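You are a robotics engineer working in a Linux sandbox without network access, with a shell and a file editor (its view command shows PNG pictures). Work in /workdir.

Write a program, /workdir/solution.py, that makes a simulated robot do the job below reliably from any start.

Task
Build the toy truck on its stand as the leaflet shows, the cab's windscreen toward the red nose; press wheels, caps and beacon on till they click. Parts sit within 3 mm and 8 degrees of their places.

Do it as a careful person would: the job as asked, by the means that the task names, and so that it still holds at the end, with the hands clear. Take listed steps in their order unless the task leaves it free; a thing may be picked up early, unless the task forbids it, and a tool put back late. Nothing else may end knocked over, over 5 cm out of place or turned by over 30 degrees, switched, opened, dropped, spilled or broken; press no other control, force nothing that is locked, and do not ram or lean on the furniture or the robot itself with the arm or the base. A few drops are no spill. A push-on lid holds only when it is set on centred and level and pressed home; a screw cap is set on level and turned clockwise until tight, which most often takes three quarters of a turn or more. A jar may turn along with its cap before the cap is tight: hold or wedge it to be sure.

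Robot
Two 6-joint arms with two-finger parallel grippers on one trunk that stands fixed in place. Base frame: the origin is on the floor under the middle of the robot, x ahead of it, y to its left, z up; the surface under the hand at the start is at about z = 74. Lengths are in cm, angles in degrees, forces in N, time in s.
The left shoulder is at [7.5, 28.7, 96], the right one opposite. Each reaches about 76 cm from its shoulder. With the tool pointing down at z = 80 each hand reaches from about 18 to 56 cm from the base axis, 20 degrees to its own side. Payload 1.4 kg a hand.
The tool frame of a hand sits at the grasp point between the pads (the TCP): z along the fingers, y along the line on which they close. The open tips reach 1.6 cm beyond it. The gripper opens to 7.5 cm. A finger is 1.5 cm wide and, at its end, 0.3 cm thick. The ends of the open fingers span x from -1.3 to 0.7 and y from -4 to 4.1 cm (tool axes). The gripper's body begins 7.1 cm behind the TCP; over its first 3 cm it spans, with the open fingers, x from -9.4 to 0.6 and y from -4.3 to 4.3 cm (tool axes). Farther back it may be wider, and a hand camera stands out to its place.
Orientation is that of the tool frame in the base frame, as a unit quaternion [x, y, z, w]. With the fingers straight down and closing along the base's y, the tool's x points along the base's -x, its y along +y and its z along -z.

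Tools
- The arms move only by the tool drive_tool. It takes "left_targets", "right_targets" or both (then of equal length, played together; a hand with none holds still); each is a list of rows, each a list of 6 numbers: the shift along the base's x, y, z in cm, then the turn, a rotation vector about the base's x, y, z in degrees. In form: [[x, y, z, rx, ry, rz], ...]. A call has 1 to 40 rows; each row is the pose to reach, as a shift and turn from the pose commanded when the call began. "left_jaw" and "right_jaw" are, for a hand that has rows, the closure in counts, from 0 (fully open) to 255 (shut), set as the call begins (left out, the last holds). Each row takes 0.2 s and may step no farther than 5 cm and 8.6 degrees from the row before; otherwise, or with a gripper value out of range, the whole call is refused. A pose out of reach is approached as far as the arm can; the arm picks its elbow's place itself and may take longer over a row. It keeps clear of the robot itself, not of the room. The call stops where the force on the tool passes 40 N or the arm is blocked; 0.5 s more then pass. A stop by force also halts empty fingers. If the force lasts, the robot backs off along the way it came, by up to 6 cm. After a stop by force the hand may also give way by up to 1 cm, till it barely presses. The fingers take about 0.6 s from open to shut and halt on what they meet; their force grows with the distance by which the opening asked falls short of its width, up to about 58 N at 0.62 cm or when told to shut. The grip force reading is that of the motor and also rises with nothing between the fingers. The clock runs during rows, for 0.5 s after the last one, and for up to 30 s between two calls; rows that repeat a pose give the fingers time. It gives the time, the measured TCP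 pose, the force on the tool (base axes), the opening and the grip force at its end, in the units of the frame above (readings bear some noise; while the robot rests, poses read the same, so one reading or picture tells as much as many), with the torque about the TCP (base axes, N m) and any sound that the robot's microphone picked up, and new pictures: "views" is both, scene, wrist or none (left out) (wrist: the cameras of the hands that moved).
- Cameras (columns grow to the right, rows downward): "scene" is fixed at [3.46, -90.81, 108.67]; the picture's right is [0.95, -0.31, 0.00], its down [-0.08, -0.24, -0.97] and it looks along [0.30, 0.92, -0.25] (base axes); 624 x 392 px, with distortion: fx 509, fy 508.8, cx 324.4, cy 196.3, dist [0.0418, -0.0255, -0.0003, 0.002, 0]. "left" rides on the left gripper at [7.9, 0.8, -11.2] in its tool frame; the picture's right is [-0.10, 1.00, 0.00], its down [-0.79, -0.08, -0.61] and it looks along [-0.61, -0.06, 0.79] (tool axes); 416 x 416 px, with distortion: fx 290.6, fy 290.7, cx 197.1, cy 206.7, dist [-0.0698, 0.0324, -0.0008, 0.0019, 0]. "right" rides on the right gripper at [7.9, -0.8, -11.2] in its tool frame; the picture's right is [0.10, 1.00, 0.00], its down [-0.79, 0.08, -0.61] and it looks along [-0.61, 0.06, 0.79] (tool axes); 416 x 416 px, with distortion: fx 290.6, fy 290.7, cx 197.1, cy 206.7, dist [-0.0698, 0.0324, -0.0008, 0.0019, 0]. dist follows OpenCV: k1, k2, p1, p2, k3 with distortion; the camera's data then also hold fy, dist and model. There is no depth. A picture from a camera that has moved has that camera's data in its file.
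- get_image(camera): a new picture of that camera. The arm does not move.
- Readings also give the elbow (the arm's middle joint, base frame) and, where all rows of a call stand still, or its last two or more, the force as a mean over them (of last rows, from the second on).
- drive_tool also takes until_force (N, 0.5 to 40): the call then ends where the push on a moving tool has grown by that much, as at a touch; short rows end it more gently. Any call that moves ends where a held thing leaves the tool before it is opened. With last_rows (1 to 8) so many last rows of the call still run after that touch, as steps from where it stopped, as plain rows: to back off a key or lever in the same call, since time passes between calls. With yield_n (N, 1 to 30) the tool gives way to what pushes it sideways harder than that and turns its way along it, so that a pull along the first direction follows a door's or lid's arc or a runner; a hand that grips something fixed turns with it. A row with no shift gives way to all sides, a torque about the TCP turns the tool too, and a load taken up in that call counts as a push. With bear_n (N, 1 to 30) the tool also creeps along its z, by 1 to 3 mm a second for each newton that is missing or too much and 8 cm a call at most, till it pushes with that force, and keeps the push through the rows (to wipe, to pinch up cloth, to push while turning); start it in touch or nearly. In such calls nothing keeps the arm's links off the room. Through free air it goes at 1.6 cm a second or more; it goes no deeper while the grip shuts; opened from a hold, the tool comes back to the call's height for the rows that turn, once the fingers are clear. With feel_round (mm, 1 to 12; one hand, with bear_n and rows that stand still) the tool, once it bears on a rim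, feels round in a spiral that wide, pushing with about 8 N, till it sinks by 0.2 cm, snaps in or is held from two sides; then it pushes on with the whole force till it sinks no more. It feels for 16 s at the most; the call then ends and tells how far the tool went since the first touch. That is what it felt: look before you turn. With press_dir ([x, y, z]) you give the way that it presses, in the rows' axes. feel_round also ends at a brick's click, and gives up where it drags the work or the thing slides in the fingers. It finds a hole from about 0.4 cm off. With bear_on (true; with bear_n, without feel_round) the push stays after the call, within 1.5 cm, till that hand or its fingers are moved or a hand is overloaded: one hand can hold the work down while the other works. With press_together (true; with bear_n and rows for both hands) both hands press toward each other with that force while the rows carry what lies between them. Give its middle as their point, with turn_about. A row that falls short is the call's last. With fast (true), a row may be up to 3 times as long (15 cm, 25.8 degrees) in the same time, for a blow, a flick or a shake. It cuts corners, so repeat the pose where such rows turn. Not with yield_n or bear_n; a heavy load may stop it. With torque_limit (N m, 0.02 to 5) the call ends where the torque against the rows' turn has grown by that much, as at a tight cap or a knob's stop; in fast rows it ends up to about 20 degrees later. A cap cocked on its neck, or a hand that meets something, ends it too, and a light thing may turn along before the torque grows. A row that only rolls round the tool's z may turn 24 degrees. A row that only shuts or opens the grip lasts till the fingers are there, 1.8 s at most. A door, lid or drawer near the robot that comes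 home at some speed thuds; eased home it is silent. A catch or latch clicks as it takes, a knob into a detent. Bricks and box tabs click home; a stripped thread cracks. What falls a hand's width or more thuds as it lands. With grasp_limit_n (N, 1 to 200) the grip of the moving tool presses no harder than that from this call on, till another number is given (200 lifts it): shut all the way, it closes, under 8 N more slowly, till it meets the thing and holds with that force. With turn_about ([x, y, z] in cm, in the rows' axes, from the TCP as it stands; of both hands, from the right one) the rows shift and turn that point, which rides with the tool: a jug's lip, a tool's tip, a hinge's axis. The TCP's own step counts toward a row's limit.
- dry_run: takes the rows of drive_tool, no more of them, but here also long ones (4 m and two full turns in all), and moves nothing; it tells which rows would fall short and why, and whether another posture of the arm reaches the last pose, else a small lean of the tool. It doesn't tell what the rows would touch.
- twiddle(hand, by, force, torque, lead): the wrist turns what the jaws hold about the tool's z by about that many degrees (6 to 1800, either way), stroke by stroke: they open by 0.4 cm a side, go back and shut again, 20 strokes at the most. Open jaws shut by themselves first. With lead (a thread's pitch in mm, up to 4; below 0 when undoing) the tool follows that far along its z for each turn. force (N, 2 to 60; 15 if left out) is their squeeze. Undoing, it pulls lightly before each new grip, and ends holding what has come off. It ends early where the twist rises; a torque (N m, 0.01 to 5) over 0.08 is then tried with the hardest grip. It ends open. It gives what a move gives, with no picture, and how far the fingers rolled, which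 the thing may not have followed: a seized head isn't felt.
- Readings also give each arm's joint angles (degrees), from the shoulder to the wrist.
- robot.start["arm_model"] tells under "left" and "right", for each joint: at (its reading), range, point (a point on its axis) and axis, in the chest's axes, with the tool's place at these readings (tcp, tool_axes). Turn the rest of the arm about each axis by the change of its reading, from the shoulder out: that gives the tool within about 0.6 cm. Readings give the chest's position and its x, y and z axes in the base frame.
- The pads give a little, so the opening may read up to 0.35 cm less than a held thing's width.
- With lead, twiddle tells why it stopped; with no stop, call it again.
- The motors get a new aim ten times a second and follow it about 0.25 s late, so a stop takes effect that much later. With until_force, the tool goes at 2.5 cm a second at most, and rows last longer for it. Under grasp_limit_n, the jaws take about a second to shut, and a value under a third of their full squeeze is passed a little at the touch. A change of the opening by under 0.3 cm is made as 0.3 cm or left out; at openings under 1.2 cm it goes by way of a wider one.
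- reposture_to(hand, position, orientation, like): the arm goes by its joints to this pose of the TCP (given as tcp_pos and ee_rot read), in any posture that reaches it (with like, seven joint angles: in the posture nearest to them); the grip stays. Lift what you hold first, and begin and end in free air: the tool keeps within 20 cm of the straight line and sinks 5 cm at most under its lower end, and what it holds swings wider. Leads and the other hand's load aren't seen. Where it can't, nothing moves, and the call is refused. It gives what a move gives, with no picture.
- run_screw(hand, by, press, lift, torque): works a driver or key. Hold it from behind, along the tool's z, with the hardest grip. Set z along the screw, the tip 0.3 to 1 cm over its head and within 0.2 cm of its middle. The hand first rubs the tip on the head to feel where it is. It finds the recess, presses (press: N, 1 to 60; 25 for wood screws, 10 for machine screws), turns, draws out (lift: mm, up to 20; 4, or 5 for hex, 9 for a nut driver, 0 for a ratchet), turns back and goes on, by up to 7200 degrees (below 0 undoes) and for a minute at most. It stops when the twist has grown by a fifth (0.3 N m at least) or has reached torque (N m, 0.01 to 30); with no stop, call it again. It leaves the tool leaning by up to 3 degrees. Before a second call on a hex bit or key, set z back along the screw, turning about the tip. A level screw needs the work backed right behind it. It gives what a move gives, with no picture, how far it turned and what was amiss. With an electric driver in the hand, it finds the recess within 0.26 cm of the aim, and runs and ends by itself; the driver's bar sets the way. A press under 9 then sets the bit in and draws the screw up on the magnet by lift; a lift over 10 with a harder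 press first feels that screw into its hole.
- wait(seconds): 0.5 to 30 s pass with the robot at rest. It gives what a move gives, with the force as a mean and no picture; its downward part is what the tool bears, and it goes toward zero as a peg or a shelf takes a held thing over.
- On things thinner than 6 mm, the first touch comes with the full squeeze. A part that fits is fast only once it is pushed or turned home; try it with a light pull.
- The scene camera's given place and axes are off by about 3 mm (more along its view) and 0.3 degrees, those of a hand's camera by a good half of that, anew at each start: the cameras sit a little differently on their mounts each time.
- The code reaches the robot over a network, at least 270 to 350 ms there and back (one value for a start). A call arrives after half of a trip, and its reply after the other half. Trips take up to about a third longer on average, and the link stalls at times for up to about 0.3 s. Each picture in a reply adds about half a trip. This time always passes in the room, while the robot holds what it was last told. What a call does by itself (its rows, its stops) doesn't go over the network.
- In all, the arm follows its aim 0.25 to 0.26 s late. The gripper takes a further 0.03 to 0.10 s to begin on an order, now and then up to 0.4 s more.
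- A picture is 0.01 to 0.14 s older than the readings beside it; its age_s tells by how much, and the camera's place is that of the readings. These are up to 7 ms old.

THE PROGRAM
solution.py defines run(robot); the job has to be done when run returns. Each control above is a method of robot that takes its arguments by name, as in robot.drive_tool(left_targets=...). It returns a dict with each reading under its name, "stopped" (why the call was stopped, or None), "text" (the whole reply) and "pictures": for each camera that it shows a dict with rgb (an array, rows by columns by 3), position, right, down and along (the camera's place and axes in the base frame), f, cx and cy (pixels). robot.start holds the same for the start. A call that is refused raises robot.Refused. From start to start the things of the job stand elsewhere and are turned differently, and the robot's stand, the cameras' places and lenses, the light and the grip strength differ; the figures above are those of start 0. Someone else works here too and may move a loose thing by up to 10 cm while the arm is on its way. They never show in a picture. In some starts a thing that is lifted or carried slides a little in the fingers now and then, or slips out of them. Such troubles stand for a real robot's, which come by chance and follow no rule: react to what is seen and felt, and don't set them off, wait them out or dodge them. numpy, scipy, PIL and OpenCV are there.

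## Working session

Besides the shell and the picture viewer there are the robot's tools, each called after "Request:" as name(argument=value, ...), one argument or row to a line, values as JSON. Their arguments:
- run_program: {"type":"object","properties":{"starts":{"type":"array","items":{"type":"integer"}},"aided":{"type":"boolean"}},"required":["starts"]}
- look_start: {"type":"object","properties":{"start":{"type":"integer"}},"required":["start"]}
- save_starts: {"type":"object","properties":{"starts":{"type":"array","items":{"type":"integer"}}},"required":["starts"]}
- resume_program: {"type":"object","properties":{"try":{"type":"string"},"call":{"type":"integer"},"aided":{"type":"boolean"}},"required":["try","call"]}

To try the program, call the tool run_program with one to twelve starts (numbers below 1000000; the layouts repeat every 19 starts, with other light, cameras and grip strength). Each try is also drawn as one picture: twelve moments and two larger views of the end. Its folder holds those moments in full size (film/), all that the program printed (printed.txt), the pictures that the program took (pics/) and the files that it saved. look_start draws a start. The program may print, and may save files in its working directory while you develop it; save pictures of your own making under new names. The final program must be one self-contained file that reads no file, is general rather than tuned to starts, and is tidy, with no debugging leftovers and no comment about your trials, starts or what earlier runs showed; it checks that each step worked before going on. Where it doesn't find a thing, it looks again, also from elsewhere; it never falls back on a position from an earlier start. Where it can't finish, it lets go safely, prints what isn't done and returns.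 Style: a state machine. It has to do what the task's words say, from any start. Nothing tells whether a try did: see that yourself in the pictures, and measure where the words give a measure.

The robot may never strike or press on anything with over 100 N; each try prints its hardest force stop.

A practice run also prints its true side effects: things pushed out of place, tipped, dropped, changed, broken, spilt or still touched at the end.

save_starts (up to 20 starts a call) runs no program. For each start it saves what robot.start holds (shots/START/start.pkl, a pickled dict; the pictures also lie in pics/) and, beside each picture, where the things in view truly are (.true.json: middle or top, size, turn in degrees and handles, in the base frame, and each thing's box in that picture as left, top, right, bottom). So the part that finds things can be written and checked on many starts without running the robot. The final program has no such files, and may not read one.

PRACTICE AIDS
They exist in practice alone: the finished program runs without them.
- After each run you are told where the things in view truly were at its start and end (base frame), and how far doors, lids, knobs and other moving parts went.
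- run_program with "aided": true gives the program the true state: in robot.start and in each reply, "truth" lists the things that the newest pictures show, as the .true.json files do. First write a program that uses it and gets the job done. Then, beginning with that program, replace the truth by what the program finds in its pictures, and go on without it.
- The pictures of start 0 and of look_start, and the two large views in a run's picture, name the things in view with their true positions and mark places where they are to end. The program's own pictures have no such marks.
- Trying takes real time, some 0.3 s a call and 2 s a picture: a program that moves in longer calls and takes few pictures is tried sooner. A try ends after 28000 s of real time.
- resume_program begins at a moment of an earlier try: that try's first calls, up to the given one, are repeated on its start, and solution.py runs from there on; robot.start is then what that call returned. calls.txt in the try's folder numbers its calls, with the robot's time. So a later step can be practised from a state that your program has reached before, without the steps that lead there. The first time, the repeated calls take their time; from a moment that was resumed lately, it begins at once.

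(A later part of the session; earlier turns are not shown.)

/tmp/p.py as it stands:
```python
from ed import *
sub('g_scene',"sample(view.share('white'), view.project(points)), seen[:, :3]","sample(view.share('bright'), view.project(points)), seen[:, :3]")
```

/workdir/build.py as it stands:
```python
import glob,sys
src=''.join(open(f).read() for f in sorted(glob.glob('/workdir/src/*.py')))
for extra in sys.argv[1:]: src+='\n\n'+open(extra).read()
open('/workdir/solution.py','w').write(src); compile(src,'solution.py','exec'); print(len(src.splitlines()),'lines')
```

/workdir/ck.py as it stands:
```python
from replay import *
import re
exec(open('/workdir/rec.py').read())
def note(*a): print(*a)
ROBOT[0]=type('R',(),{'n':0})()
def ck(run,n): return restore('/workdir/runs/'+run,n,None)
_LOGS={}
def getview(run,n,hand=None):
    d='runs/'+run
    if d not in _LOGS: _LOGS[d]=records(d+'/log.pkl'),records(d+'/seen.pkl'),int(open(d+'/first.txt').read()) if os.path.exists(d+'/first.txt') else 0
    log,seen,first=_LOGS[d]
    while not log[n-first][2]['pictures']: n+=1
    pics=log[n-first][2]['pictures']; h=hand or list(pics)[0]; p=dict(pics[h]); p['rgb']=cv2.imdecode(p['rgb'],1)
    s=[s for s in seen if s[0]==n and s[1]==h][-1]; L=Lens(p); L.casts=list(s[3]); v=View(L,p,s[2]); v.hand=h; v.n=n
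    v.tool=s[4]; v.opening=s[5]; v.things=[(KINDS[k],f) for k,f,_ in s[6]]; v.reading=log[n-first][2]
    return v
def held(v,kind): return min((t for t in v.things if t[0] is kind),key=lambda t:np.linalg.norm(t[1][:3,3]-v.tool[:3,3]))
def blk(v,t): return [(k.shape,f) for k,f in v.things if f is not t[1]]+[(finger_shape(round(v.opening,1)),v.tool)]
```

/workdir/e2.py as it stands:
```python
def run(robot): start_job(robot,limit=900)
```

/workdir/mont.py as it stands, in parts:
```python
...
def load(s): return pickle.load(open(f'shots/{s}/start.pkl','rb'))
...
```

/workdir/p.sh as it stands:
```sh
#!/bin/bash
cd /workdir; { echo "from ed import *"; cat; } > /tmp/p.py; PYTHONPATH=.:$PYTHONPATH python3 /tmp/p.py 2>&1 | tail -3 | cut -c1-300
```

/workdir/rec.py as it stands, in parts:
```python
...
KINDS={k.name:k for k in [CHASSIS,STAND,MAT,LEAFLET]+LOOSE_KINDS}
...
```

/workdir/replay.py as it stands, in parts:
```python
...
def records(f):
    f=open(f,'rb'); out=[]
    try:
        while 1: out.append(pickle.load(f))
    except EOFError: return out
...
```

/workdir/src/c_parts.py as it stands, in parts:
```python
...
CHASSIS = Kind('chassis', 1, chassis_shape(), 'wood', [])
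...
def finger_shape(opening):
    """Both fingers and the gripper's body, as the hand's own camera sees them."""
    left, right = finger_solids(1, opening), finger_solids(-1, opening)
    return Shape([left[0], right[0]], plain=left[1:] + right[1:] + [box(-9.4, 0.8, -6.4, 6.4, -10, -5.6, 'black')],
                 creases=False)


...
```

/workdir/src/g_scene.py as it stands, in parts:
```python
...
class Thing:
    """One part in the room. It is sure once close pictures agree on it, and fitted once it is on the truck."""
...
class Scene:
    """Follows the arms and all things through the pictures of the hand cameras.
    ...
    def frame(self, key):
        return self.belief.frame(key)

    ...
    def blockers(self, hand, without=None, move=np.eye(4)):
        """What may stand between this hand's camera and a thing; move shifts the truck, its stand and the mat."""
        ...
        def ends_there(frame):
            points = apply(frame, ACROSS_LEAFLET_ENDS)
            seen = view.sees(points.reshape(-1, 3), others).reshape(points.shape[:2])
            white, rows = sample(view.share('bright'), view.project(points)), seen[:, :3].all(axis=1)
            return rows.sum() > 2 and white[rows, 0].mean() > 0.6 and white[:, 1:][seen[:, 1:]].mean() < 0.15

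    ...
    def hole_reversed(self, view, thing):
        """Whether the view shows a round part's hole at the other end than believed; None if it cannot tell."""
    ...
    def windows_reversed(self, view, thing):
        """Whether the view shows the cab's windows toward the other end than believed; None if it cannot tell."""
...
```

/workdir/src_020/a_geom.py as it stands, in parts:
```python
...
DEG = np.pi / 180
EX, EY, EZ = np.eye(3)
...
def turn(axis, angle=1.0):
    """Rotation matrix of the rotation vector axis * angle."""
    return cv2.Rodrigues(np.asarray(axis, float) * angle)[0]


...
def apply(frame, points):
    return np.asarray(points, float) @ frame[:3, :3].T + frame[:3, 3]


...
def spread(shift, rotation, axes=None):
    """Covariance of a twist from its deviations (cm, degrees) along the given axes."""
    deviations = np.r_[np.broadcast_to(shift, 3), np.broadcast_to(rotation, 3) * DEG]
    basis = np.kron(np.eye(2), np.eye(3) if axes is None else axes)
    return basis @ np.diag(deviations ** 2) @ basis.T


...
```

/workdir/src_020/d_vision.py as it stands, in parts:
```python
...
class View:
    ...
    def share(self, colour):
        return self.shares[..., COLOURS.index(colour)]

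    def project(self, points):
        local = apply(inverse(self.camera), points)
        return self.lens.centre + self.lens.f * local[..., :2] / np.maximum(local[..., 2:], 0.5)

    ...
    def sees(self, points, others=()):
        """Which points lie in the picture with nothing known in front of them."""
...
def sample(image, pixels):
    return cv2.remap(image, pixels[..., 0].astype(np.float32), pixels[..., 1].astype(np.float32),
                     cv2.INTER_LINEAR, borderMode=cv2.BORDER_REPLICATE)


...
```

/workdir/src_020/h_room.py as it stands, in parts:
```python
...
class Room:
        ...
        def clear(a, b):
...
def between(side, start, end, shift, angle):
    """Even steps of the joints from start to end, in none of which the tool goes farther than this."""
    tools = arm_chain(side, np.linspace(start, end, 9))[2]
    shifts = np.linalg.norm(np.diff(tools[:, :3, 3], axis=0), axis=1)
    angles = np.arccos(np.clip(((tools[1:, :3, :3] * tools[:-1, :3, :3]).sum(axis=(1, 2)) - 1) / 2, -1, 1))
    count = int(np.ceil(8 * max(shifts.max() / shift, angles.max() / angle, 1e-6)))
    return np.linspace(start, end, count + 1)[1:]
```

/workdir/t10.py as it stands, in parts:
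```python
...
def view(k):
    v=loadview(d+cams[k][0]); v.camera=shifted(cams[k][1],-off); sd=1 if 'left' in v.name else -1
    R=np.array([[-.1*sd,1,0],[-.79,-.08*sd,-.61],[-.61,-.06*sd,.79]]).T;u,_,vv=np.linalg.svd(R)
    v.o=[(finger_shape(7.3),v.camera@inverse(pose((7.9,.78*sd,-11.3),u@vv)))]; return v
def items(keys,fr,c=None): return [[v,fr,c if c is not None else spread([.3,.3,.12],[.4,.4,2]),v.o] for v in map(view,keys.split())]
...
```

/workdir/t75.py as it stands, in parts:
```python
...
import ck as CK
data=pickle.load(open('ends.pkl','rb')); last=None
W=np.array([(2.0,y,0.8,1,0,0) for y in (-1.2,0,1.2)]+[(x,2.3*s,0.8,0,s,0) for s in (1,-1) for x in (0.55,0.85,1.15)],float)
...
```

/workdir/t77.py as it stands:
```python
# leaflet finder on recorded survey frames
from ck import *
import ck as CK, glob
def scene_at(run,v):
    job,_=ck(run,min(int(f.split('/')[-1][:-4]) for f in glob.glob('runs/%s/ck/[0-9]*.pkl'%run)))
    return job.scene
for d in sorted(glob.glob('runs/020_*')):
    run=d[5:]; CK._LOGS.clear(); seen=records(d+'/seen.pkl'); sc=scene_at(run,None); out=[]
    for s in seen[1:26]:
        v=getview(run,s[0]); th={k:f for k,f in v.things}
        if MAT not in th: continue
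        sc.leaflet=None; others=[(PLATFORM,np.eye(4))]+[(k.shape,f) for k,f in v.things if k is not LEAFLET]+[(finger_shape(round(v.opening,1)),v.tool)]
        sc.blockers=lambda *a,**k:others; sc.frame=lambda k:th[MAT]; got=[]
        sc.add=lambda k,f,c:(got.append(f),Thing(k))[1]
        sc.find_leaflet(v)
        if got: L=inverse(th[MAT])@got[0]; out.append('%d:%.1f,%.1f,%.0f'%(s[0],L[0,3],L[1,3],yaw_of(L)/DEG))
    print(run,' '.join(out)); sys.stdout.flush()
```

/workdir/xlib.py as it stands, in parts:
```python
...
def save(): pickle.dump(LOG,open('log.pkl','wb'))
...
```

```bash
cd /workdir && export OMP_NUM_THREADS=1 OPENBLAS_NUM_THREADS=1 && ./p.sh <<'E'
between('g_scene',"        def ends_there(frame):","        others, mat = self.blockers(view.hand), self.frame(self.mat)",'''        def ends_there(frame):
            points = apply(frame, LEAFLET_FOOT)
            seen, paper = view.sees(points, others), sample(view.share('bright'), view.project(points)[None])[0] > 0.5
            beyond = np.abs(LEAFLET_FOOT[:, 0]) - 22
            near_end = [seen & (0.4 < side * beyond) & (side * beyond < 2) for side in (1, -1)]
            return min(map(sum, near_end)) > 1 and (seen & (np.abs(beyond) > 0.4) & (paper != (beyond < 0))).sum() < 3

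''')
between('g_scene',"ACROSS_LEAFLET_ENDS = ","\n\ndef camera_pose",'''LEAFLET_FOOT = np.array([(along, 0.5, 0) for along in np.arange(-26, 26.1, 0.5)]) @ turn(EX, 60 * DEG).T
''')
E
timeout 570 python3 t77.py 2>&1 | tail -14 | cut -c1-250
```

```text
020_start0 3:5.8,14.1,0 9:-2.8,13.9,0 15:-2.4,14.1,0 17:-2.4,14.7,-1
020_start10 15:5.3,14.8,2 17:4.1,15.4,3 21:4.6,14.7,2 27:2.7,14.5,2
020_start11 3:-0.9,15.1,-0 16:-1.5,15.1,0
020_start12 3:-3.9,16.1,-0 15:2.2,16.0,-1 17:3.1,16.8,1 21:3.7,16.1,-0
020_start13 3:2.3,14.7,2 5:2.2,15.0,2 15:1.5,14.7,3 17:3.0,15.1,2 21:2.7,14.6,3
020_start14 9:7.5,15.9,1 17:4.2,16.9,1 21:4.9,16.0,1
020_start18 3:6.2,14.4,1 15:-0.9,14.3,1 17:-0.6,15.1,1 21:-4.9,14.2,1
020_start3 9:-2.8,15.1,1
020_start4 3:-4.2,13.5,2 15:-4.0,13.7,2 26:-1.5,13.5,2
020_start5 3:3.6,14.8,-2 5:3.9,15.5,0 9:2.4,14.8,-1 21:4.1,14.9,-1
020_start6 3:4.8,14.8,4 5:4.7,15.1,4 9:3.5,14.6,4 17:4.5,15.0,4 21:5.2,14.8,4
020_start9 5:-0.1,14.6,1 16:-0.9,14.2,1
```

```bash
cd /workdir && export OMP_NUM_THREADS=1 OPENBLAS_NUM_THREADS=1 && ./p.sh <<'E'
between('g_scene',"        def ends_there(frame):","        doubt = spread([2, 2, 0.2], [1, 1, 4], mat[:3, :3])",'''        def ends_there(frame):
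            points = apply(frame, ACROSS_LEAFLET_ENDS)
            seen = view.sees(points.reshape(-1, 3), others).reshape(points.shape[:2])
            paper, rows = sample(view.share('bright'), view.project(points)), seen[:, :3].all(axis=1)
            return rows.sum() > 2 and paper[rows, 0].mean() > 0.6 and paper[:, 1:][seen[:, 1:]].mean() < 0.15

        wider_fingers = finger_shape(round(self.openings[view.hand] + 1, 1)), self.frame(view.hand)
        others, mat = self.blockers(view.hand) + [wider_fingers], self.frame(self.mat)
''')
between('g_scene',"LEAFLET_FOOT = ","\n\ndef camera_pose",'''ACROSS_LEAFLET_ENDS = np.array([[(side * along, up, 0) for along in (21.5, 22.7, 24, 26)]
                                for side in (1, -1) for up in np.linspace(0.3, 3, 6)]) @ turn(EX, 60 * DEG).T
''')
E
sed -i 's/sc.frame=lambda k:th\[MAT\]/sc.openings[v.hand]=v.opening; sc.frame=lambda k:v.tool if k in SIDES else th[MAT]/' t77.py
timeout 570 python3 t77.py 2>&1 | tail -14 | cut -c1-250
```

```text
020_start0 9:-2.8,13.9,0 15:-2.4,14.1,0 17:-2.4,14.7,-1
020_start10 17:4.0,15.5,3 21:4.6,14.7,2 27:2.7,14.5,2
020_start11 3:-0.9,15.1,-0 16:-1.5,15.1,0
020_start12 17:3.1,16.8,1 21:3.7,16.1,-0
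020_start13 3:2.3,14.7,2 5:2.3,15.0,2 15:1.5,14.7,3
020_start14 17:4.3,16.8,2 21:4.9,16.0,1
020_start18 15:-0.9,14.3,1 17:-0.6,15.1,1
020_start3 9:-2.8,15.1,1
020_start4 9:-4.4,13.5,2 26:-2.9,13.4,2
020_start5 3:3.6,14.8,-2 5:3.9,15.5,0 21:4.1,14.9,-1
020_start6 3:4.8,14.8,4 5:4.7,15.1,4 9:3.5,14.6,4 17:4.5,15.0,4 21:5.2,14.8,4
020_start9 16:-0.8,14.2,1
```

```bash
cd /workdir && export OMP_NUM_THREADS=1 OPENBLAS_NUM_THREADS=1 && cat > t79.py <<'E'
from ck import *
import ck as CK, collections
data=pickle.load(open('ends.pkl','rb')); last=None; sc=Scene.__new__(Scene); cnt=collections.Counter(); flagged=[]
for run,n,state,cur,frame in data:
    if run!=last: CK._LOGS.clear(); last=run
    v=getview(run,n); others=[(k.shape,f) for k,f in v.things if np.linalg.norm(f[:3,3]-frame[:3,3])>1e-6]+[(finger_shape(round(v.opening,1)),v.tool)]
    sc.blockers=lambda *a:others; sc.frame=lambda k:frame; sc.holder=lambda t:state=='bring'
    t=Thing(KINDS[cur]); r=sc.windows_reversed(v,t) if cur=='cab' else sc.hole_reversed(v,t)
    cnt[cur,state,r]+=1
    if r: flagged.append('%s:%d:%s:%s'%(run.replace('start',''),n,cur,state[0]))
print(sorted(cnt.items(),key=str)); print(flagged)
E
timeout 570 python3 t79.py
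```

```text
[(('beacon', 'bring', None), 7), (('beacon', 'study', False), 7), (('cab', 'bring', False), 6), (('cab', 'bring', None), 1), (('cab', 'bring', True), 1), (('cab', 'study', False), 74), (('cab', 'study', None), 49), (('cab', 'study', True), 7), (('cap', 'bring', None), 62), (('cap', 'bring', True), 2), (('cap', 'study', False), 183), (('cap', 'study', None), 178), (('cap', 'study', True), 22), (('wheel', 'bring', False), 74), (('wheel', 'bring', None), 46), (('wheel', 'study', False), 131), (('wheel', 'study', None), 100), (('wheel', 'study', True), 3)]
['019_1:565:cab:s', '019_1:627:cab:s', '019_1:632:cab:s', '019_10:389:cap:s', '019_10:461:cap:s', '019_10:467:cap:s', '019_10:469:cap:s', '019_10:471:cap:s', '019_10:473:cap:s', '019_10:475:cap:s', '019_10:477:cap:s', '019_10:479:cap:s', '019_10:481:cap:s', '019_10:483:cap:s', '019_10:485:cap:s', '019_11:581:cap:s', '019_17:483:cap:s', '019_17:491:cap:b', '019_17:535:cap:s', '019_17:537:cap:s', '019_17:650:cab:s', '019_2:492:cab:s', '019_3:471:cab:s', '019_4:252:wheel:s', '020_0:455:cap:s', '020_0:504:cap:s', '020_10:461:cap:s', '020_10:468:cap:b', '020_13:408:cap:s', '020_14:291:wheel:s', '020_14:309:wheel:s', '020_14:542:cap:s', '020_4:506:cap:s', '020_4:628:cab:s', '020_4:635:cab:b']
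```

```bash
cd /workdir && export OMP_NUM_THREADS=1 OPENBLAS_NUM_THREADS=1 && python3 build.py rec.py e2.py && timeout 300 python3 dry.py bad 2 3 2>&1 | cut -c1-600; rm -f STOP; df -h /workdir | tail -1; du -sh runs
```

```text
3102 lines
== start 3 seed 2 [38.   1.5] cpu 56 moves 29 calls 426 rows 3917 bad 0
!slow plan 17
/dev/vda        252G   13G   69G  16% /
11G	runs
```

Request:
run_program(
  starts=[20,21,26,27,34,35,36,19,23,25,28,29],
  aided=true,
)

```text
start 20: the program ran to its end; ended at 1709 s after 526 calls; force stops 0; side effects: none; picture: runs/021_start20/film.png
truly, at the start (base frame, cm): drive motor middle [60.1, 17.6, 75.6], turned 81.0 degrees; drive motor middle [32.1, 23.6, 75.1], turned 180.0 degrees; drive motor middle [50.2, 22.8, 75.6], turned 157.0 degrees; drive motor middle [46.7, 2.0, 76.7], turned 19.0 degrees; spacer middle [34.4, -29.2, 76.2], turned -18.0 degrees; spacer middle [27.2, -14.7, 74.6], turned -96.0 degrees; spacer middle [36.4, -49.8, 75.1], turned -151.0 degrees; spacer middle [44.4, -49.8, 75.1], turned -138.0 degrees; truck deck middle [34.0, -13.5, 76.6], turned -91.0 degrees; truck cab middle [28.8, -31.9, 77.3], turned 14.0 degrees; battery pack middle [54.8, -30.8, 75.9], turned -90.0 degrees; bottle cap wheel middle [30.5, 15.8, 75.9], turned -144.0 degrees; bottle cap wheel middle [29.2, 8.0, 75.9], turned -18.0 degrees; bottle cap wheel middle [40.0, 18.4, 75.9], turned 14.0 degrees; bottle cap wheel middle [39.3, 7.9, 75.9], turned -15.0 degrees; post cap middle [54.1, -35.5, 75.8], turned 173.0 degrees
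truly, at the end (base frame, cm): drive motor middle [51.3, -17.6, 78.2], turned 91.0 degrees; drive motor middle [44.6, -9.4, 78.2], turned -90.0 degrees; drive motor middle [51.2, -9.3, 78.2], turned -89.0 degrees; drive motor middle [44.8, -17.8, 78.2], turned 91.0 degrees; spacer middle [50.0, -21.9, 78.2], turned -35.0 degrees; spacer middle [46.2, -22.0, 78.2], turned -101.0 degrees; truck deck middle [48.0, -13.5, 79.9], turned -89.0 degrees; truck cab middle [48.1, -18.1, 82.0], turned -89.0 degrees; battery pack middle [48.0, -9.9, 80.6], turned 91.0 degrees; bottle cap wheel middle [52.9, -19.6, 78.2], turned 91.0 degrees; bottle cap wheel middle [52.7, -7.2, 78.2], turned 91.0 degrees; bottle cap wheel middle [43.3, -19.8, 78.2], turned 91.0 degrees; post cap middle [46.2, -21.9, 80.5], turned -155.0 degrees; post cap middle [50.0, -21.9, 80.5], turned -121.0 degrees; beacon middle [48.1, -18.1, 84.2], turned -146.0 degrees; red plug middle [51.9, 32.6, 74.6], turned -1.0 degrees
Setback: the motor is not to be seen clearly.
Setback: the right hand cannot reach that far.
Setback: the battery slipped out of the fingers.
calls 526 real 2079 cpu 211

start 21: the program ran to its end; ended at 1418 s after 464 calls; force stops 0; side effects: none; picture: runs/021_start21/film.png
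truly, at the start (base frame, cm): drive motor middle [40.5, 22.4, 76.7], turned -156.0 degrees; drive motor middle [38.9, 9.5, 76.7], turned -94.0 degrees; drive motor middle [49.5, 22.7, 76.4], turned -17.0 degrees; drive motor middle [45.5, 7.1, 76.7], turned 49.0 degrees; spacer middle [19.0, -15.7, 76.2], turned -107.0 degrees; spacer middle [24.8, -29.3, 76.2], turned 28.0 degrees; spacer middle [20.4, -34.1, 76.2], turned -113.0 degrees; spacer middle [39.2, -42.3, 76.2], turned -151.0 degrees; truck deck middle [24.0, -8.5, 76.6], turned -91.0 degrees; truck cab middle [32.6, -28.9, 77.3], turned -172.0 degrees; battery pack middle [44.0, -32.0, 75.9], turned -84.0 degrees; bottle cap wheel middle [23.9, 28.3, 74.8], turned -140.0 degrees; bottle cap wheel middle [22.3, 6.4, 75.9], turned -166.0 degrees; bottle cap wheel middle [34.0, 28.9, 74.8], turned -85.0 degrees; bottle cap wheel middle [30.8, 11.0, 75.9], turned -90.0 degrees; post cap middle [21.9, -21.7, 75.8], turned -155.0 degrees
truly, at the end (base frame, cm): drive motor middle [34.7, -12.6, 78.2], turned 90.0 degrees; drive motor middle [41.3, -4.3, 78.2], turned -90.0 degrees; drive motor middle [41.3, -12.6, 78.2], turned 90.0 degrees; drive motor middle [34.7, -4.3, 78.2], turned -90.0 degrees; spacer middle [36.1, 0.0, 78.2], turned -100.0 degrees; spacer middle [39.9, -16.8, 78.2], turned -113.0 degrees; spacer middle [39.9, 0.0, 78.2], turned -146.0 degrees; truck deck middle [38.0, -8.4, 79.9], turned -90.0 degrees; truck cab middle [37.9, -13.0, 82.0], turned -90.0 degrees; battery pack middle [38.0, -4.8, 80.6], turned -90.0 degrees; bottle cap wheel middle [33.2, -2.2, 78.2], turned 90.0 degrees; bottle cap wheel middle [42.8, -2.2, 78.2], turned -90.0 degrees; bottle cap wheel middle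 [33.2, -14.6, 78.2], turned 90.0 degrees; bottle cap wheel middle [42.8, -14.7, 78.2], turned -90.0 degrees; post cap middle [39.9, 0.0, 80.5], turned -170.0 degrees; post cap middle [36.1, -16.8, 80.5], turned 143.0 degrees
Setback: the fingers missed the motor.
calls 464 real 1705 cpu 184

start 26: the program ran to its end; ended at 1469 s after 468 calls; force stops 0; side effects: none; picture: runs/021_start26/film.png
truly, at the start (base frame, cm): drive motor middle [44.8, 28.2, 76.7], turned -83.0 degrees; drive motor middle [37.5, 16.3, 76.7], turned -147.0 degrees; drive motor middle [26.3, 38.8, 75.6], turned 91.0 degrees; drive motor middle [45.2, 19.5, 76.7], turned -85.0 degrees; spacer middle [30.9, -15.2, 76.2], turned 141.0 degrees; spacer middle [32.1, -33.2, 75.1], turned -65.0 degrees; spacer middle [20.8, -33.9, 75.1], turned 102.0 degrees; truck deck middle [24.0, 1.5, 76.6], turned -91.0 degrees; truck cab middle [36.5, -16.5, 77.3], turned -174.0 degrees; battery pack middle [44.9, -16.2, 75.9], turned -89.0 degrees; bottle cap wheel middle [38.3, 38.8, 74.8], turned -149.0 degrees; bottle cap wheel middle [38.6, 27.0, 75.9], turned -28.0 degrees; post cap middle [33.5, -21.5, 75.8], turned -132.0 degrees; post cap middle [40.6, -16.3, 75.8], turned 179.0 degrees; post cap middle [24.0, -24.1, 75.8], turned 65.0 degrees; beacon middle [21.3, -37.9, 74.8], turned 177.0 degrees
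truly, at the end (base frame, cm): drive motor middle [34.7, -2.7, 78.2], turned 90.0 degrees; drive motor middle [41.4, 5.6, 78.2], turned -91.0 degrees; drive motor middle [34.7, 5.6, 78.2], turned -91.0 degrees; drive motor middle [41.3, -2.7, 78.2], turned 90.0 degrees; spacer middle [39.8, -7.0, 78.2], turned 109.0 degrees; spacer middle [36.0, -6.9, 78.2], turned -61.0 degrees; spacer middle [36.2, 9.9, 78.2], turned 169.0 degrees; truck deck middle [38.0, 1.4, 79.9], turned -91.0 degrees; truck cab middle [38.0, -3.2, 82.0], turned -91.0 degrees; battery pack middle [38.1, 5.0, 80.6], turned -91.0 degrees; bottle cap wheel middle [33.2, -4.7, 78.2], turned 90.0 degrees; bottle cap wheel middle [42.9, 7.6, 78.2], turned 89.0 degrees; bottle cap wheel middle [42.8, -4.8, 78.2], turned -90.0 degrees; bottle cap wheel middle [33.3, 7.7, 78.2], turned -91.0 degrees; post cap middle [36.0, -6.9, 80.5], turned -61.0 degrees; post cap middle [40.0, 9.9, 80.5], turned -42.0 degrees
calls 468 real 1783 cpu 194

start 27: the program ran to its end; ended at 1835 s after 604 calls; force stops 0; side effects: none; picture: runs/021_start27/film.png
truly, at the start (base frame, cm): drive motor middle [50.2, 34.7, 75.6], turned 13.0 degrees; drive motor middle [29.7, 15.4, 76.7], turned 148.0 degrees; drive motor middle [40.5, 26.0, 76.7], turned 78.0 degrees; drive motor middle [55.2, 14.5, 76.7], turned -85.0 degrees; spacer middle [54.0, -35.5, 76.2], turned 113.0 degrees; spacer middle [32.4, -19.8, 76.2], turned -67.0 degrees; spacer middle [38.2, -40.1, 75.1], turned 164.0 degrees; spacer middle [47.3, -26.8, 76.2], turned 53.0 degrees; truck deck middle [34.0, -3.5, 76.6], turned -91.0 degrees; truck cab middle [53.5, -20.1, 77.3], turned 89.0 degrees; battery pack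 middle [42.5, -22.8, 75.9], turned -104.0 degrees; bottle cap wheel middle [33.7, 31.3, 75.6], turned -45.0 degrees; bottle cap wheel middle [30.0, 22.2, 75.9], turned -78.0 degrees; bottle cap wheel middle [60.7, 30.7, 74.8], turned -169.0 degrees; bottle cap wheel middle [42.9, 15.7, 75.9], turned 4.0 degrees; post cap middle [36.3, -23.4, 75.8], turned 31.0 degrees
truly, at the end (base frame, cm): drive motor middle [51.4, -7.6, 78.2], turned 91.0 degrees; drive motor middle [44.7, 0.6, 78.2], turned -89.0 degrees; drive motor middle [51.3, 0.7, 78.2], turned -89.0 degrees; drive motor middle [44.8, -7.7, 78.2], turned 91.0 degrees; spacer middle [46.0, 4.9, 78.2], turned -47.0 degrees; spacer middle [46.2, -11.9, 78.2], turned -122.0 degrees; spacer middle [50.1, -11.8, 78.2], turned 84.0 degrees; truck deck middle [48.0, -3.4, 79.9], turned -89.0 degrees; truck cab middle [48.1, -8.0, 82.0], turned -89.0 degrees; battery pack middle [47.9, 0.2, 80.6], turned -89.0 degrees; bottle cap wheel middle [43.1, 2.6, 78.2], turned 91.0 degrees; bottle cap wheel middle [43.3, -9.7, 78.2], turned 91.0 degrees; bottle cap wheel middle [52.9, -9.6, 78.2], turned -89.0 degrees; bottle cap wheel middle [52.7, 2.8, 78.2], turned 91.0 degrees; post cap middle [50.1, -11.8, 80.5], turned -69.0 degrees; post cap middle [45.9, 4.9, 80.5], turned -169.0 degrees
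Setback: no clear way for the right hand.
Setback: the wheel does not sit in its place.
Setback: the wheel is not to be seen clearly.
Setback: the motor may have left its place.
Setback: the motor does not sit in its place.
Setback: the battery is not to be seen clearly.
calls 604 real 2229 cpu 227

start 34: the program ran to its end; ended at 1587 s after 504 calls; force stops 0; side effects: none; picture: runs/021_start34/film.png
truly, at the start (base frame, cm): drive motor middle [41.4, 22.5, 76.7], turned -177.0 degrees; drive motor middle [48.4, 5.9, 76.7], turned 76.0 degrees; drive motor middle [61.1, 25.7, 75.6], turned 154.0 degrees; drive motor middle [55.6, 6.9, 76.7], turned 159.0 degrees; spacer middle [25.8, -12.1, 74.6], turned 91.0 degrees; spacer middle [35.3, -28.7, 76.2], turned -116.0 degrees; spacer middle [41.0, -39.2, 76.2], turned 173.0 degrees; spacer middle [32.7, -48.4, 75.1], turned -128.0 degrees; truck deck middle [34.0, -8.5, 76.6], turned -91.0 degrees; truck cab middle [46.5, -26.5, 77.3], turned -174.0 degrees; battery pack middle [52.7, -29.2, 75.9], turned -159.0 degrees; bottle cap wheel middle [33.4, 29.2, 74.8], turned -118.0 degrees; bottle cap wheel middle [32.7, 19.6, 75.9], turned -124.0 degrees; bottle cap wheel middle [60.9, 18.8, 74.8], turned -114.0 degrees; bottle cap wheel middle [42.8, 17.1, 75.9], turned -76.0 degrees; post cap middle [40.3, -26.0, 75.8], turned -173.0 degrees
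truly, at the end (base frame, cm): drive motor middle [44.7, -4.3, 78.2], turned -90.0 degrees; truck deck middle [48.0, -8.5, 79.9], turned -90.0 degrees; bottle cap wheel middle [43.2, -2.2, 78.2], turned 90.0 degrees; red lead middle [54.0, 45.8, 74.3]
Setback: the cap is the wrong way round.
calls 504 real 1901 cpu 203

start 35: the program ran to its end; ended at 1820 s after 611 calls; force stops 0; side effects: none; picture: runs/021_start35/film.png
truly, at the start (base frame, cm): drive motor middle [49.5, 30.0, 76.7], turned -75.0 degrees; drive motor middle [53.9, 19.5, 76.7], turned -94.0 degrees; drive motor middle [60.1, 29.3, 76.7], turned -1.0 degrees; drive motor middle [60.1, 16.0, 76.7], turned 52.0 degrees; spacer middle [32.8, -5.5, 75.1], turned 106.0 degrees; spacer middle [32.7, -21.2, 75.1], turned -83.0 degrees; spacer middle [43.2, -24.5, 76.2], turned -128.0 degrees; spacer middle [51.3, -35.2, 75.1], turned -174.0 degrees; truck deck middle [39.0, 1.5, 76.6], turned -91.0 degrees; truck cab middle [50.2, -14.3, 77.3], turned -96.0 degrees; battery pack middle [58.8, -20.5, 75.9], turned -130.0 degrees; bottle cap wheel middle [37.9, 38.1, 74.8], turned 41.0 degrees; bottle cap wheel middle [40.3, 20.8, 75.9], turned 0.0 degrees; bottle cap wheel middle [53.4, 37.8, 74.8], turned -53.0 degrees; bottle cap wheel middle [47.8, 18.4, 75.9], turned -112.0 degrees; post cap middle [41.1, -19.1, 75.8], turned -48.0 degrees
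truly, at the end (base frame, cm): drive motor middle [56.4, 5.5, 78.2], turned -92.0 degrees; drive motor middle [49.6, -2.5, 78.2], turned 88.0 degrees; drive motor middle [49.8, 5.8, 78.2], turned -92.0 degrees; drive motor middle [56.2, -2.7, 78.2], turned 88.0 degrees; spacer middle [54.7, -6.9, 78.2], turned 67.0 degrees; spacer middle [50.8, -6.8, 78.2], turned 150.0 degrees; truck deck middle [53.0, 1.6, 79.9], turned -92.0 degrees; truck cab middle [52.9, -3.0, 82.0], turned -92.0 degrees; battery pack middle [53.1, 5.2, 80.6], turned -91.0 degrees; bottle cap wheel middle [48.4, 7.9, 78.2], turned -92.0 degrees; bottle cap wheel middle [48.0, -4.5, 78.2], turned 88.0 degrees; bottle cap wheel middle [57.6, -4.8, 78.2], turned 88.0 degrees; bottle cap wheel middle [58.0, 7.5, 78.2], turned -92.0 degrees; post cap middle [54.6, -6.9, 80.5], turned -54.0 degrees; post cap middle [50.8, -6.8, 80.5], turned 51.0 degrees; post cap middle [51.4, 10.0, 80.5], turned 92.0 degrees
Setback: the spacer does not line up with its place.
Setback: the cap does not line up with its place.
Setback: the cab does not line up with its place.
calls 611 real 2234 cpu 225

start 36: the program ran to its end; ended at 2064 s after 649 calls; force stops 0; side effects: none; picture: runs/021_start36/film.png
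truly, at the start (base frame, cm): drive motor middle [49.1, 33.8, 75.6], turned 25.0 degrees; drive motor middle [37.3, 22.8, 76.7], turned -162.0 degrees; drive motor middle [63.1, 26.9, 76.7], turned -178.0 degrees; drive motor middle [60.2, 14.5, 76.7], turned -85.0 degrees; spacer middle [33.6, -24.6, 76.2], turned -109.0 degrees; spacer middle [42.0, -24.9, 76.2], turned -23.0 degrees; spacer middle [40.9, -32.4, 76.2], turned -72.0 degrees; spacer middle [53.3, -31.2, 76.2], turned -179.0 degrees; truck deck middle [39.0, -3.5, 76.6], turned -91.0 degrees; truck cab middle [57.1, -24.6, 77.3], turned -33.0 degrees; battery pack middle [46.2, -23.7, 75.9], turned -92.0 degrees; bottle cap wheel middle [34.7, 28.9, 75.9], turned -107.0 degrees; bottle cap wheel middle [39.1, 13.6, 75.9], turned -37.0 degrees; bottle cap wheel middle [48.4, 26.2, 75.9], turned -118.0 degrees; bottle cap wheel middle [46.8, 11.3, 75.9], turned 34.0 degrees; post cap middle [38.7, -26.2, 75.8], turned -52.0 degrees
truly, at the end (base frame, cm): drive motor middle [49.6, -7.6, 78.2], turned 89.0 degrees; drive motor middle [56.2, -7.6, 78.2], turned 89.0 degrees; drive motor middle [49.8, 0.7, 78.2], turned -91.0 degrees; drive motor middle [56.4, 0.6, 78.2], turned -91.0 degrees; spacer middle [51.0, -11.8, 78.2], turned -60.0 degrees; spacer middle [54.7, -11.9, 78.2], turned 58.0 degrees; truck deck middle [53.1, -3.4, 79.9], turned -91.0 degrees; truck cab middle [52.9, -8.0, 82.0], turned -91.0 degrees; battery pack middle [53.1, 0.2, 80.6], turned -91.0 degrees; bottle cap wheel middle [57.7, -9.7, 78.2], turned -91.0 degrees; bottle cap wheel middle [48.1, -9.6, 78.2], turned 89.0 degrees; bottle cap wheel middle [57.9, 2.6, 78.2], turned -91.0 degrees; bottle cap wheel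 middle [48.4, 2.8, 78.2], turned -91.0 degrees; post cap middle [51.0, -11.8, 80.5], turned 57.0 degrees; post cap middle [51.3, 5.0, 80.5], turned -132.0 degrees; post cap middle [54.8, -11.9, 80.5], turned -161.0 degrees
Setback: the motor is not to be seen clearly.
Setback: the motor does not line up with its place.
Setback: the spacer does not line up with its place.
Setback: the spacer does not line up with its place.
calls 649 real 2326 cpu 251

start 19: the program ran to its end; ended at 1781 s after 570 calls; force stops 0; side effects: none; picture: runs/021_start19/film.png
truly, at the start (base frame, cm): drive motor middle [36.8, 27.0, 76.7], turned -163.0 degrees; drive motor middle [45.0, 12.2, 76.7], turned 100.0 degrees; drive motor middle [55.2, 33.3, 75.6], turned 73.0 degrees; drive motor middle [50.2, 14.5, 76.7], turned -85.0 degrees; spacer middle [23.7, -21.1, 76.2], turned 123.0 degrees; spacer middle [41.7, -39.2, 75.1], turned 164.0 degrees; spacer middle [42.7, -28.6, 76.2], turned -95.0 degrees; truck deck middle [29.0, -3.5, 76.6], turned -91.0 degrees; truck cab middle [48.2, -35.5, 77.3], turned 166.0 degrees; battery pack middle [31.9, -18.9, 75.9], turned 12.0 degrees; bottle cap wheel middle [26.7, 21.5, 75.9], turned -105.0 degrees; bottle cap wheel middle [24.2, 11.0, 75.9], turned 102.0 degrees; bottle cap wheel middle [36.5, 34.7, 74.8], turned -60.0 degrees; bottle cap wheel middle [35.8, 16.0, 75.9], turned -90.0 degrees; post cap middle [55.7, -9.7, 74.9], turned 34.0 degrees; post cap middle [49.8, -19.4, 75.8], turned 110.0 degrees
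truly, at the end (base frame, cm): drive motor middle [39.6, 0.7, 78.2], turned -90.0 degrees; drive motor middle [46.4, -7.6, 78.2], turned 91.0 degrees; drive motor middle [39.8, -7.7, 78.2], turned 91.0 degrees; drive motor middle [46.2, 0.7, 78.2], turned -89.0 degrees; spacer middle [45.0, -11.8, 78.2], turned 61.0 degrees; spacer middle [41.2, -11.8, 78.2], turned -70.0 degrees; truck deck middle [43.0, -3.4, 79.9], turned -89.0 degrees; truck cab middle [43.0, -8.0, 82.0], turned -90.0 degrees; battery pack middle [42.9, 0.2, 80.6], turned 91.0 degrees; bottle cap wheel middle [47.9, -9.6, 78.2], turned -89.0 degrees; bottle cap wheel middle [38.1, 2.7, 78.2], turned 90.0 degrees; bottle cap wheel middle [38.3, -9.7, 78.2], turned 91.0 degrees; bottle cap wheel middle [47.7, 2.8, 78.2], turned -90.0 degrees; post cap middle [44.8, 5.0, 80.5], turned 160.0 degrees; post cap middle [45.0, -11.8, 80.5], turned -114.0 degrees; post cap middle [41.0, 4.9, 80.5], turned 107.0 degrees
calls 570 real 2118 cpu 223

start 23: the program ran to its end; ended at 1612 s after 524 calls; force stops 0; side effects: none; picture: runs/021_start23/film.png
truly, at the start (base frame, cm): drive motor middle [38.0, 28.0, 75.6], turned -156.0 degrees; drive motor middle [45.2, 6.1, 76.7], turned 92.0 degrees; drive motor middle [49.1, 19.9, 76.7], turned 117.0 degrees; drive motor middle [50.3, 9.3, 76.7], turned -118.0 degrees; spacer middle [24.4, -23.9, 76.2], turned -177.0 degrees; spacer middle [47.7, -40.2, 76.2], turned -101.0 degrees; spacer middle [27.3, -44.4, 75.1], turned -34.0 degrees; spacer middle [27.7, -34.8, 76.2], turned -86.0 degrees; truck deck middle [29.0, -8.5, 76.6], turned -91.0 degrees; truck cab middle [49.6, -24.8, 77.3], turned 150.0 degrees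; battery pack middle [49.0, -32.0, 75.9], turned -84.0 degrees; bottle cap wheel middle [28.0, 20.0, 75.9], turned -90.0 degrees; bottle cap wheel middle [24.5, 28.0, 74.8], turned 38.0 degrees; bottle cap wheel middle [34.4, 19.3, 75.9], turned -57.0 degrees; bottle cap wheel middle [38.0, 10.0, 75.9], turned 28.0 degrees; post cap middle [22.2, -31.3, 74.6], turned -90.0 degrees
truly, at the end (base frame, cm): drive motor middle [39.7, -12.6, 78.2], turned 90.0 degrees; drive motor middle [39.8, -4.3, 78.2], turned -91.0 degrees; drive motor middle [46.3, -12.7, 78.2], turned 89.0 degrees; drive motor middle [46.4, -4.3, 78.2], turned -91.0 degrees; truck deck middle [43.1, -8.5, 79.9], turned -91.0 degrees; truck cab middle [42.9, -13.1, 82.0], turned -91.0 degrees; battery pack middle [43.1, -4.9, 80.6], turned -91.0 degrees; bottle cap wheel middle [47.9, -2.3, 78.2], turned -91.0 degrees; bottle cap wheel middle [47.8, -14.8, 78.2], turned 89.0 degrees; bottle cap wheel middle [38.3, -2.2, 78.2], turned 89.0 degrees; bottle cap wheel middle [38.2, -14.7, 78.2], turned -90.0 degrees; post cap middle [45.0, -0.1, 80.5], turned -85.0 degrees; post cap middle [41.2, -0.1, 80.5], turned -64.0 degrees; beacon middle [42.9, -13.1, 84.2], turned 78.0 degrees; red plug middle [46.9, 37.6, 74.6], turned -1.0 degrees; red lead middle [49.0, 45.8, 74.3]
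Setback: the spacer slipped out of the fingers.
Setback: the right hand cannot reach that far.
calls 524 real 1825 cpu 194

start 25: the program ran to its end; ended at 2238 s after 739 calls; force stops 0; side effects: none; picture: runs/021_start25/film.png
truly, at the start (base frame, cm): drive motor middle [63.1, 34.0, 76.7], turned -5.0 degrees; drive motor middle [57.8, 27.6, 76.7], turned 163.0 degrees; drive motor middle [60.5, 42.6, 76.2], turned 88.0 degrees; drive motor middle [37.5, 25.9, 76.7], turned 143.0 degrees; spacer middle [56.0, -11.4, 76.2], turned -157.0 degrees; spacer middle [34.7, -12.5, 76.2], turned 102.0 degrees; spacer middle [47.6, -27.3, 76.2], turned 14.0 degrees; spacer middle [40.2, -26.5, 76.2], turned -155.0 degrees; truck deck middle [39.0, 6.5, 76.6], turned -91.0 degrees; truck cab middle [48.8, -12.2, 77.3], turned -178.0 degrees; battery pack middle [59.0, -17.0, 75.9], turned -84.0 degrees; bottle cap wheel middle [37.3, 36.5, 75.9], turned 12.0 degrees; bottle cap wheel middle [38.4, 42.6, 74.8], turned 174.0 degrees; bottle cap wheel middle [47.3, 39.8, 75.9], turned -134.0 degrees; bottle cap wheel middle [45.8, 26.0, 75.9], turned -90.0 degrees; post cap middle [31.4, -15.5, 74.7], turned -73.0 degrees
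truly, at the end (base frame, cm): drive motor middle [49.7, 10.8, 78.2], turned -90.0 degrees; drive motor middle [56.4, 2.5, 78.2], turned 90.0 degrees; drive motor middle [56.3, 10.8, 78.2], turned -89.0 degrees; drive motor middle [49.8, 2.4, 78.2], turned 90.0 degrees; spacer middle [51.2, -1.8, 78.2], turned 18.0 degrees; spacer middle [55.0, -1.8, 78.2], turned -143.0 degrees; truck deck middle [53.1, 6.6, 79.9], turned -90.0 degrees; truck cab middle [53.1, 2.1, 82.0], turned -90.0 degrees; battery pack middle [53.1, 10.2, 80.6], turned -90.0 degrees; bottle cap wheel middle [48.3, 0.3, 78.2], turned 90.0 degrees; bottle cap wheel middle [57.8, 12.9, 78.2], turned 91.0 degrees; bottle cap wheel middle [57.9, 0.4, 78.2], turned -90.0 degrees; bottle cap wheel middle [48.2, 12.8, 78.2], turned 90.0 degrees; post cap middle [51.1, 15.0, 80.5], turned -69.0 degrees; post cap middle [54.9, 15.0, 80.5], turned 108.0 degrees; post cap middle [55.0, -1.8, 80.5], turned 173.0 degrees
Setback: the motor slipped out of the fingers.
Setback: the spacer is not to be seen clearly.
Setback: the cap does not go in.
Setback: the beacon does not go in.
Setback: the cab may have left its place.
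Setback: the cab does not sit in its place.
calls 739 real 2818 cpu 270

start 28: the program ran to its end; ended at 1308 s after 433 calls; force stops 0; side effects: none; picture: runs/021_start28/film.png
truly, at the start (base frame, cm): drive motor middle [61.8, 45.1, 75.6], turned 111.0 degrees; drive motor middle [58.8, 24.5, 76.7], turned -94.0 degrees; drive motor middle [50.0, 43.5, 76.0], turned 135.0 degrees; drive motor middle [66.1, 28.2, 76.7], turned 9.0 degrees; spacer middle [58.8, -10.3, 76.2], turned 51.0 degrees; spacer middle [49.8, -12.3, 76.2], turned 60.0 degrees; spacer middle [52.0, -33.0, 75.1], turned 11.0 degrees; spacer middle [51.3, -27.1, 76.2], turned 30.0 degrees; truck deck middle [44.0, 6.5, 76.6], turned -91.0 degrees; truck cab middle [64.6, -21.4, 77.3], turned -67.0 degrees; battery pack middle [64.1, -11.1, 75.9], turned 157.0 degrees; bottle cap wheel middle [51.3, 27.2, 75.9], turned 180.0 degrees; bottle cap wheel middle [42.5, 27.7, 75.9], turned 38.0 degrees; bottle cap wheel middle [50.8, 35.0, 75.9], turned -90.0 degrees; bottle cap wheel middle [57.6, 32.8, 75.9], turned 112.0 degrees; post cap middle [54.1, -12.3, 75.8], turned 120.0 degrees
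truly, at the end (base frame, cm): drive motor middle [54.8, 10.8, 78.2], turned -91.0 degrees; drive motor middle [54.7, 2.5, 78.2], turned 89.0 degrees; drive motor middle [61.3, 2.4, 78.2], turned 89.0 degrees; drive motor middle [47.6, 21.2, 76.2], turned -121.0 degrees; spacer middle [58.8, -10.3, 76.2], turned 51.0 degrees; spacer middle [49.8, -12.3, 76.2], turned 60.0 degrees; spacer middle [52.0, -33.0, 75.1], turned 11.0 degrees; spacer middle [51.3, -27.1, 76.2], turned 30.0 degrees; truck deck middle [44.0, 6.5, 76.6], turned -91.0 degrees; truck cab middle [64.6, -21.4, 77.3], turned -67.0 degrees; battery pack middle [64.1, -11.1, 75.9], turned 157.0 degrees; bottle cap wheel middle [51.3, 27.2, 75.9], turned 180.0 degrees; bottle cap wheel middle [42.5, 27.7, 75.9], turned 38.0 degrees; bottle cap wheel middle [50.8, 35.0, 75.9], turned -90.0 degrees; bottle cap wheel middle [57.6, 32.8, 75.9], turned 112.0 degrees; post cap middle [54.1, -12.3, 75.8], turned 120.0 degrees
Setback: the motor does not line up with its place.
Setback: the motor does not go in.
Setback: the motor does not line up with its place.
Setback: the motor does not line up with its place.
Setback: the motor does not sit in its place.
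Setback: the motor does not go in.
Setback: the motor does not line up with its place.
Not done: 1 of 4, motor.
Not done: 2 of 2, wheel.
Not done: 2 of 2, wheel.
Not done: 4 of 4, spacer.
Not done: 1 of 1, deck.
Not done: 4 of 4, cap.
Not done: 1 of 1, battery.
Not done: 1 of 1, cab.
Not done: 1 of 1, beacon.
calls 433 real 1554 cpu 203

start 29: the program ran to its end; ended at 1638 s after 533 calls; force stops 0; side effects: none; picture: runs/021_start29/film.png
truly, at the start (base frame, cm): drive motor middle [56.1, 21.7, 75.1], turned -100.0 degrees; drive motor middle [31.8, 5.2, 76.7], turned -170.0 degrees; drive motor middle [44.6, 18.9, 76.7], turned -6.0 degrees; drive motor middle [50.2, 9.5, 76.7], turned -85.0 degrees; spacer middle [28.0, -27.9, 76.2], turned 56.0 degrees; spacer middle [22.1, -20.1, 74.6], turned 78.0 degrees; spacer middle [44.5, -32.1, 76.2], turned -23.0 degrees; spacer middle [28.1, -35.7, 76.2], turned 77.0 degrees; truck deck middle [29.0, -8.5, 76.6], turned -91.0 degrees; truck cab middle [49.5, -31.1, 77.3], turned 110.0 degrees; battery pack middle [47.5, -37.5, 75.9], turned 164.0 degrees; bottle cap wheel middle [23.0, 21.5, 75.8], turned -34.0 degrees; bottle cap wheel middle [28.0, 11.0, 75.9], turned -90.0 degrees; bottle cap wheel middle [46.6, 28.5, 74.8], turned 69.0 degrees; bottle cap wheel middle [35.7, 18.1, 75.9], turned 124.0 degrees; post cap middle [55.1, -14.9, 74.6], turned 83.0 degrees
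truly, at the end (base frame, cm): drive motor middle [39.6, -12.5, 78.2], turned 89.0 degrees; drive motor middle [39.8, -4.3, 78.2], turned -91.0 degrees; drive motor middle [46.2, -12.7, 78.2], turned 89.0 degrees; drive motor middle [46.4, -4.3, 78.2], turned -91.0 degrees; truck deck middle [43.1, -8.4, 79.9], turned -91.0 degrees; bottle cap wheel middle [38.3, -2.2, 78.2], turned -91.0 degrees; bottle cap wheel middle [38.1, -14.6, 78.2], turned -91.0 degrees; bottle cap wheel middle [47.9, -2.3, 78.2], turned 89.0 degrees; bottle cap wheel middle [47.7, -14.7, 78.2], turned 89.0 degrees; post cap middle [45.1, -0.1, 80.5], turned -31.0 degrees; post cap middle [41.3, 0.0, 80.5], turned 105.0 degrees; red plug middle [46.9, 37.6, 74.6], turned -1.0 degrees; red lead middle [49.0, 45.8, 74.3]; red plug middle [51.1, 37.6, 74.6], turned -179.0 degrees; black plug middle [54.4, 37.6, 74.6], turned -1.0 degrees; black lead middle [56.5, 45.8, 74.3]
Setback: the cap does not go in.
calls 533 real 1973 cpu 219
```

View /workdir/runs/021_start34/film.png

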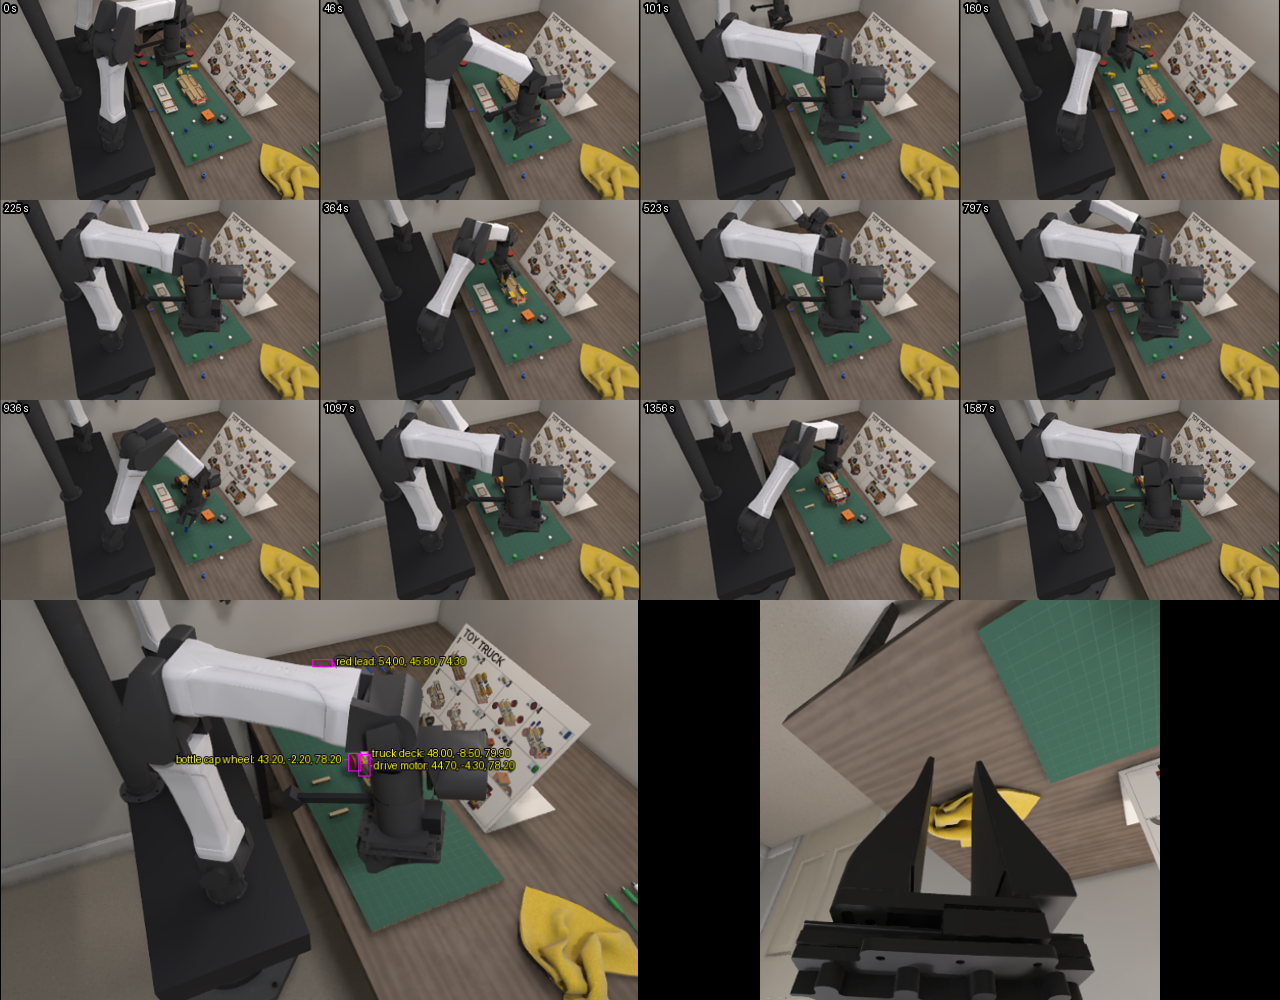

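```bash
cd /workdir && ls runs/021_start34/ runs/021_start34/film | head -40; python3 -c "
from PIL import Image; import glob
for f in sorted(glob.glob('runs/021_start34/film/*'))[-3:]: print(f,Image.open(f).size)"
```

```text
runs/021_start34/:
calls.txt
ck
film
film.png
log.pkl
notes.txt
pics
printed.txt
seen.pkl
solution.py

runs/021_start34/film:
00_0s.png
01_46s.png
02_101s.png
03_160s.png
04_225s.png
05_364s.png
06_523s.png
07_797s.png
08_936s.png
09_1097s.png
10_1356s.png
11_1587s.png
runs/021_start34/film/09_1097s.png (640, 400)
runs/021_start34/film/10_1356s.png (640, 400)
runs/021_start34/film/11_1587s.png (640, 400)
```

```bash
cd /workdir && export OMP_NUM_THREADS=1 OPENBLAS_NUM_THREADS=1 && cat > last.py <<'E'
from ck import *
import ck as CK, glob, sys
from PIL import Image
ims=[]
for d in sorted(glob.glob('runs/%s_*'%sys.argv[1]),key=lambda d:int(d.split('start')[1])):
    run=d[5:]; CK._LOGS.clear(); seen=records(d+'/seen.pkl'); v=getview(run,seen[-1][0]); F=[f for k,f in v.things if k is CHASSIS][0]
    im=np.clip(v.rgb,0,255).astype(np.uint8)[10:-10,10:-10]; im=cv2.resize(im[:330],(330,262),interpolation=cv2.INTER_AREA); cv2.putText(im,run[9:],(2,14),0,0.5,(255,255,0),1); ims.append(im)
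while len(ims)%4: ims.append(np.zeros_like(ims[0]))
Image.fromarray(np.vstack([np.hstack(ims[i:i+4]) for i in range(0,len(ims),4)])).save('v/a.png')
E
python3 last.py 021; for s in 19 20 21 23 25 26 27 29 34 35 36; do echo -n "$s snaps: "; python3 - <<E
from replay import *
L=records('runs/021_start$s/log.pkl'); import collections
print(collections.Counter(str(r.get('heard')) for n,k,r in L if r.get('heard')))
E
done
```

```text
19 snaps: Counter({'snap': 9})
20 snaps: Counter({'snap': 9})
21 snaps: Counter({'snap': 9})
23 snaps: Counter({'snap': 9})
25 snaps: Counter({'snap': 9})
26 snaps: Counter({'snap': 9})
27 snaps: Counter({'snap': 9})
29 snaps: Counter({'snap': 9})
34 snaps: Counter({'snap': 9})
35 snaps: Counter({'snap': 9})
36 snaps: Counter({'snap': 9})
```

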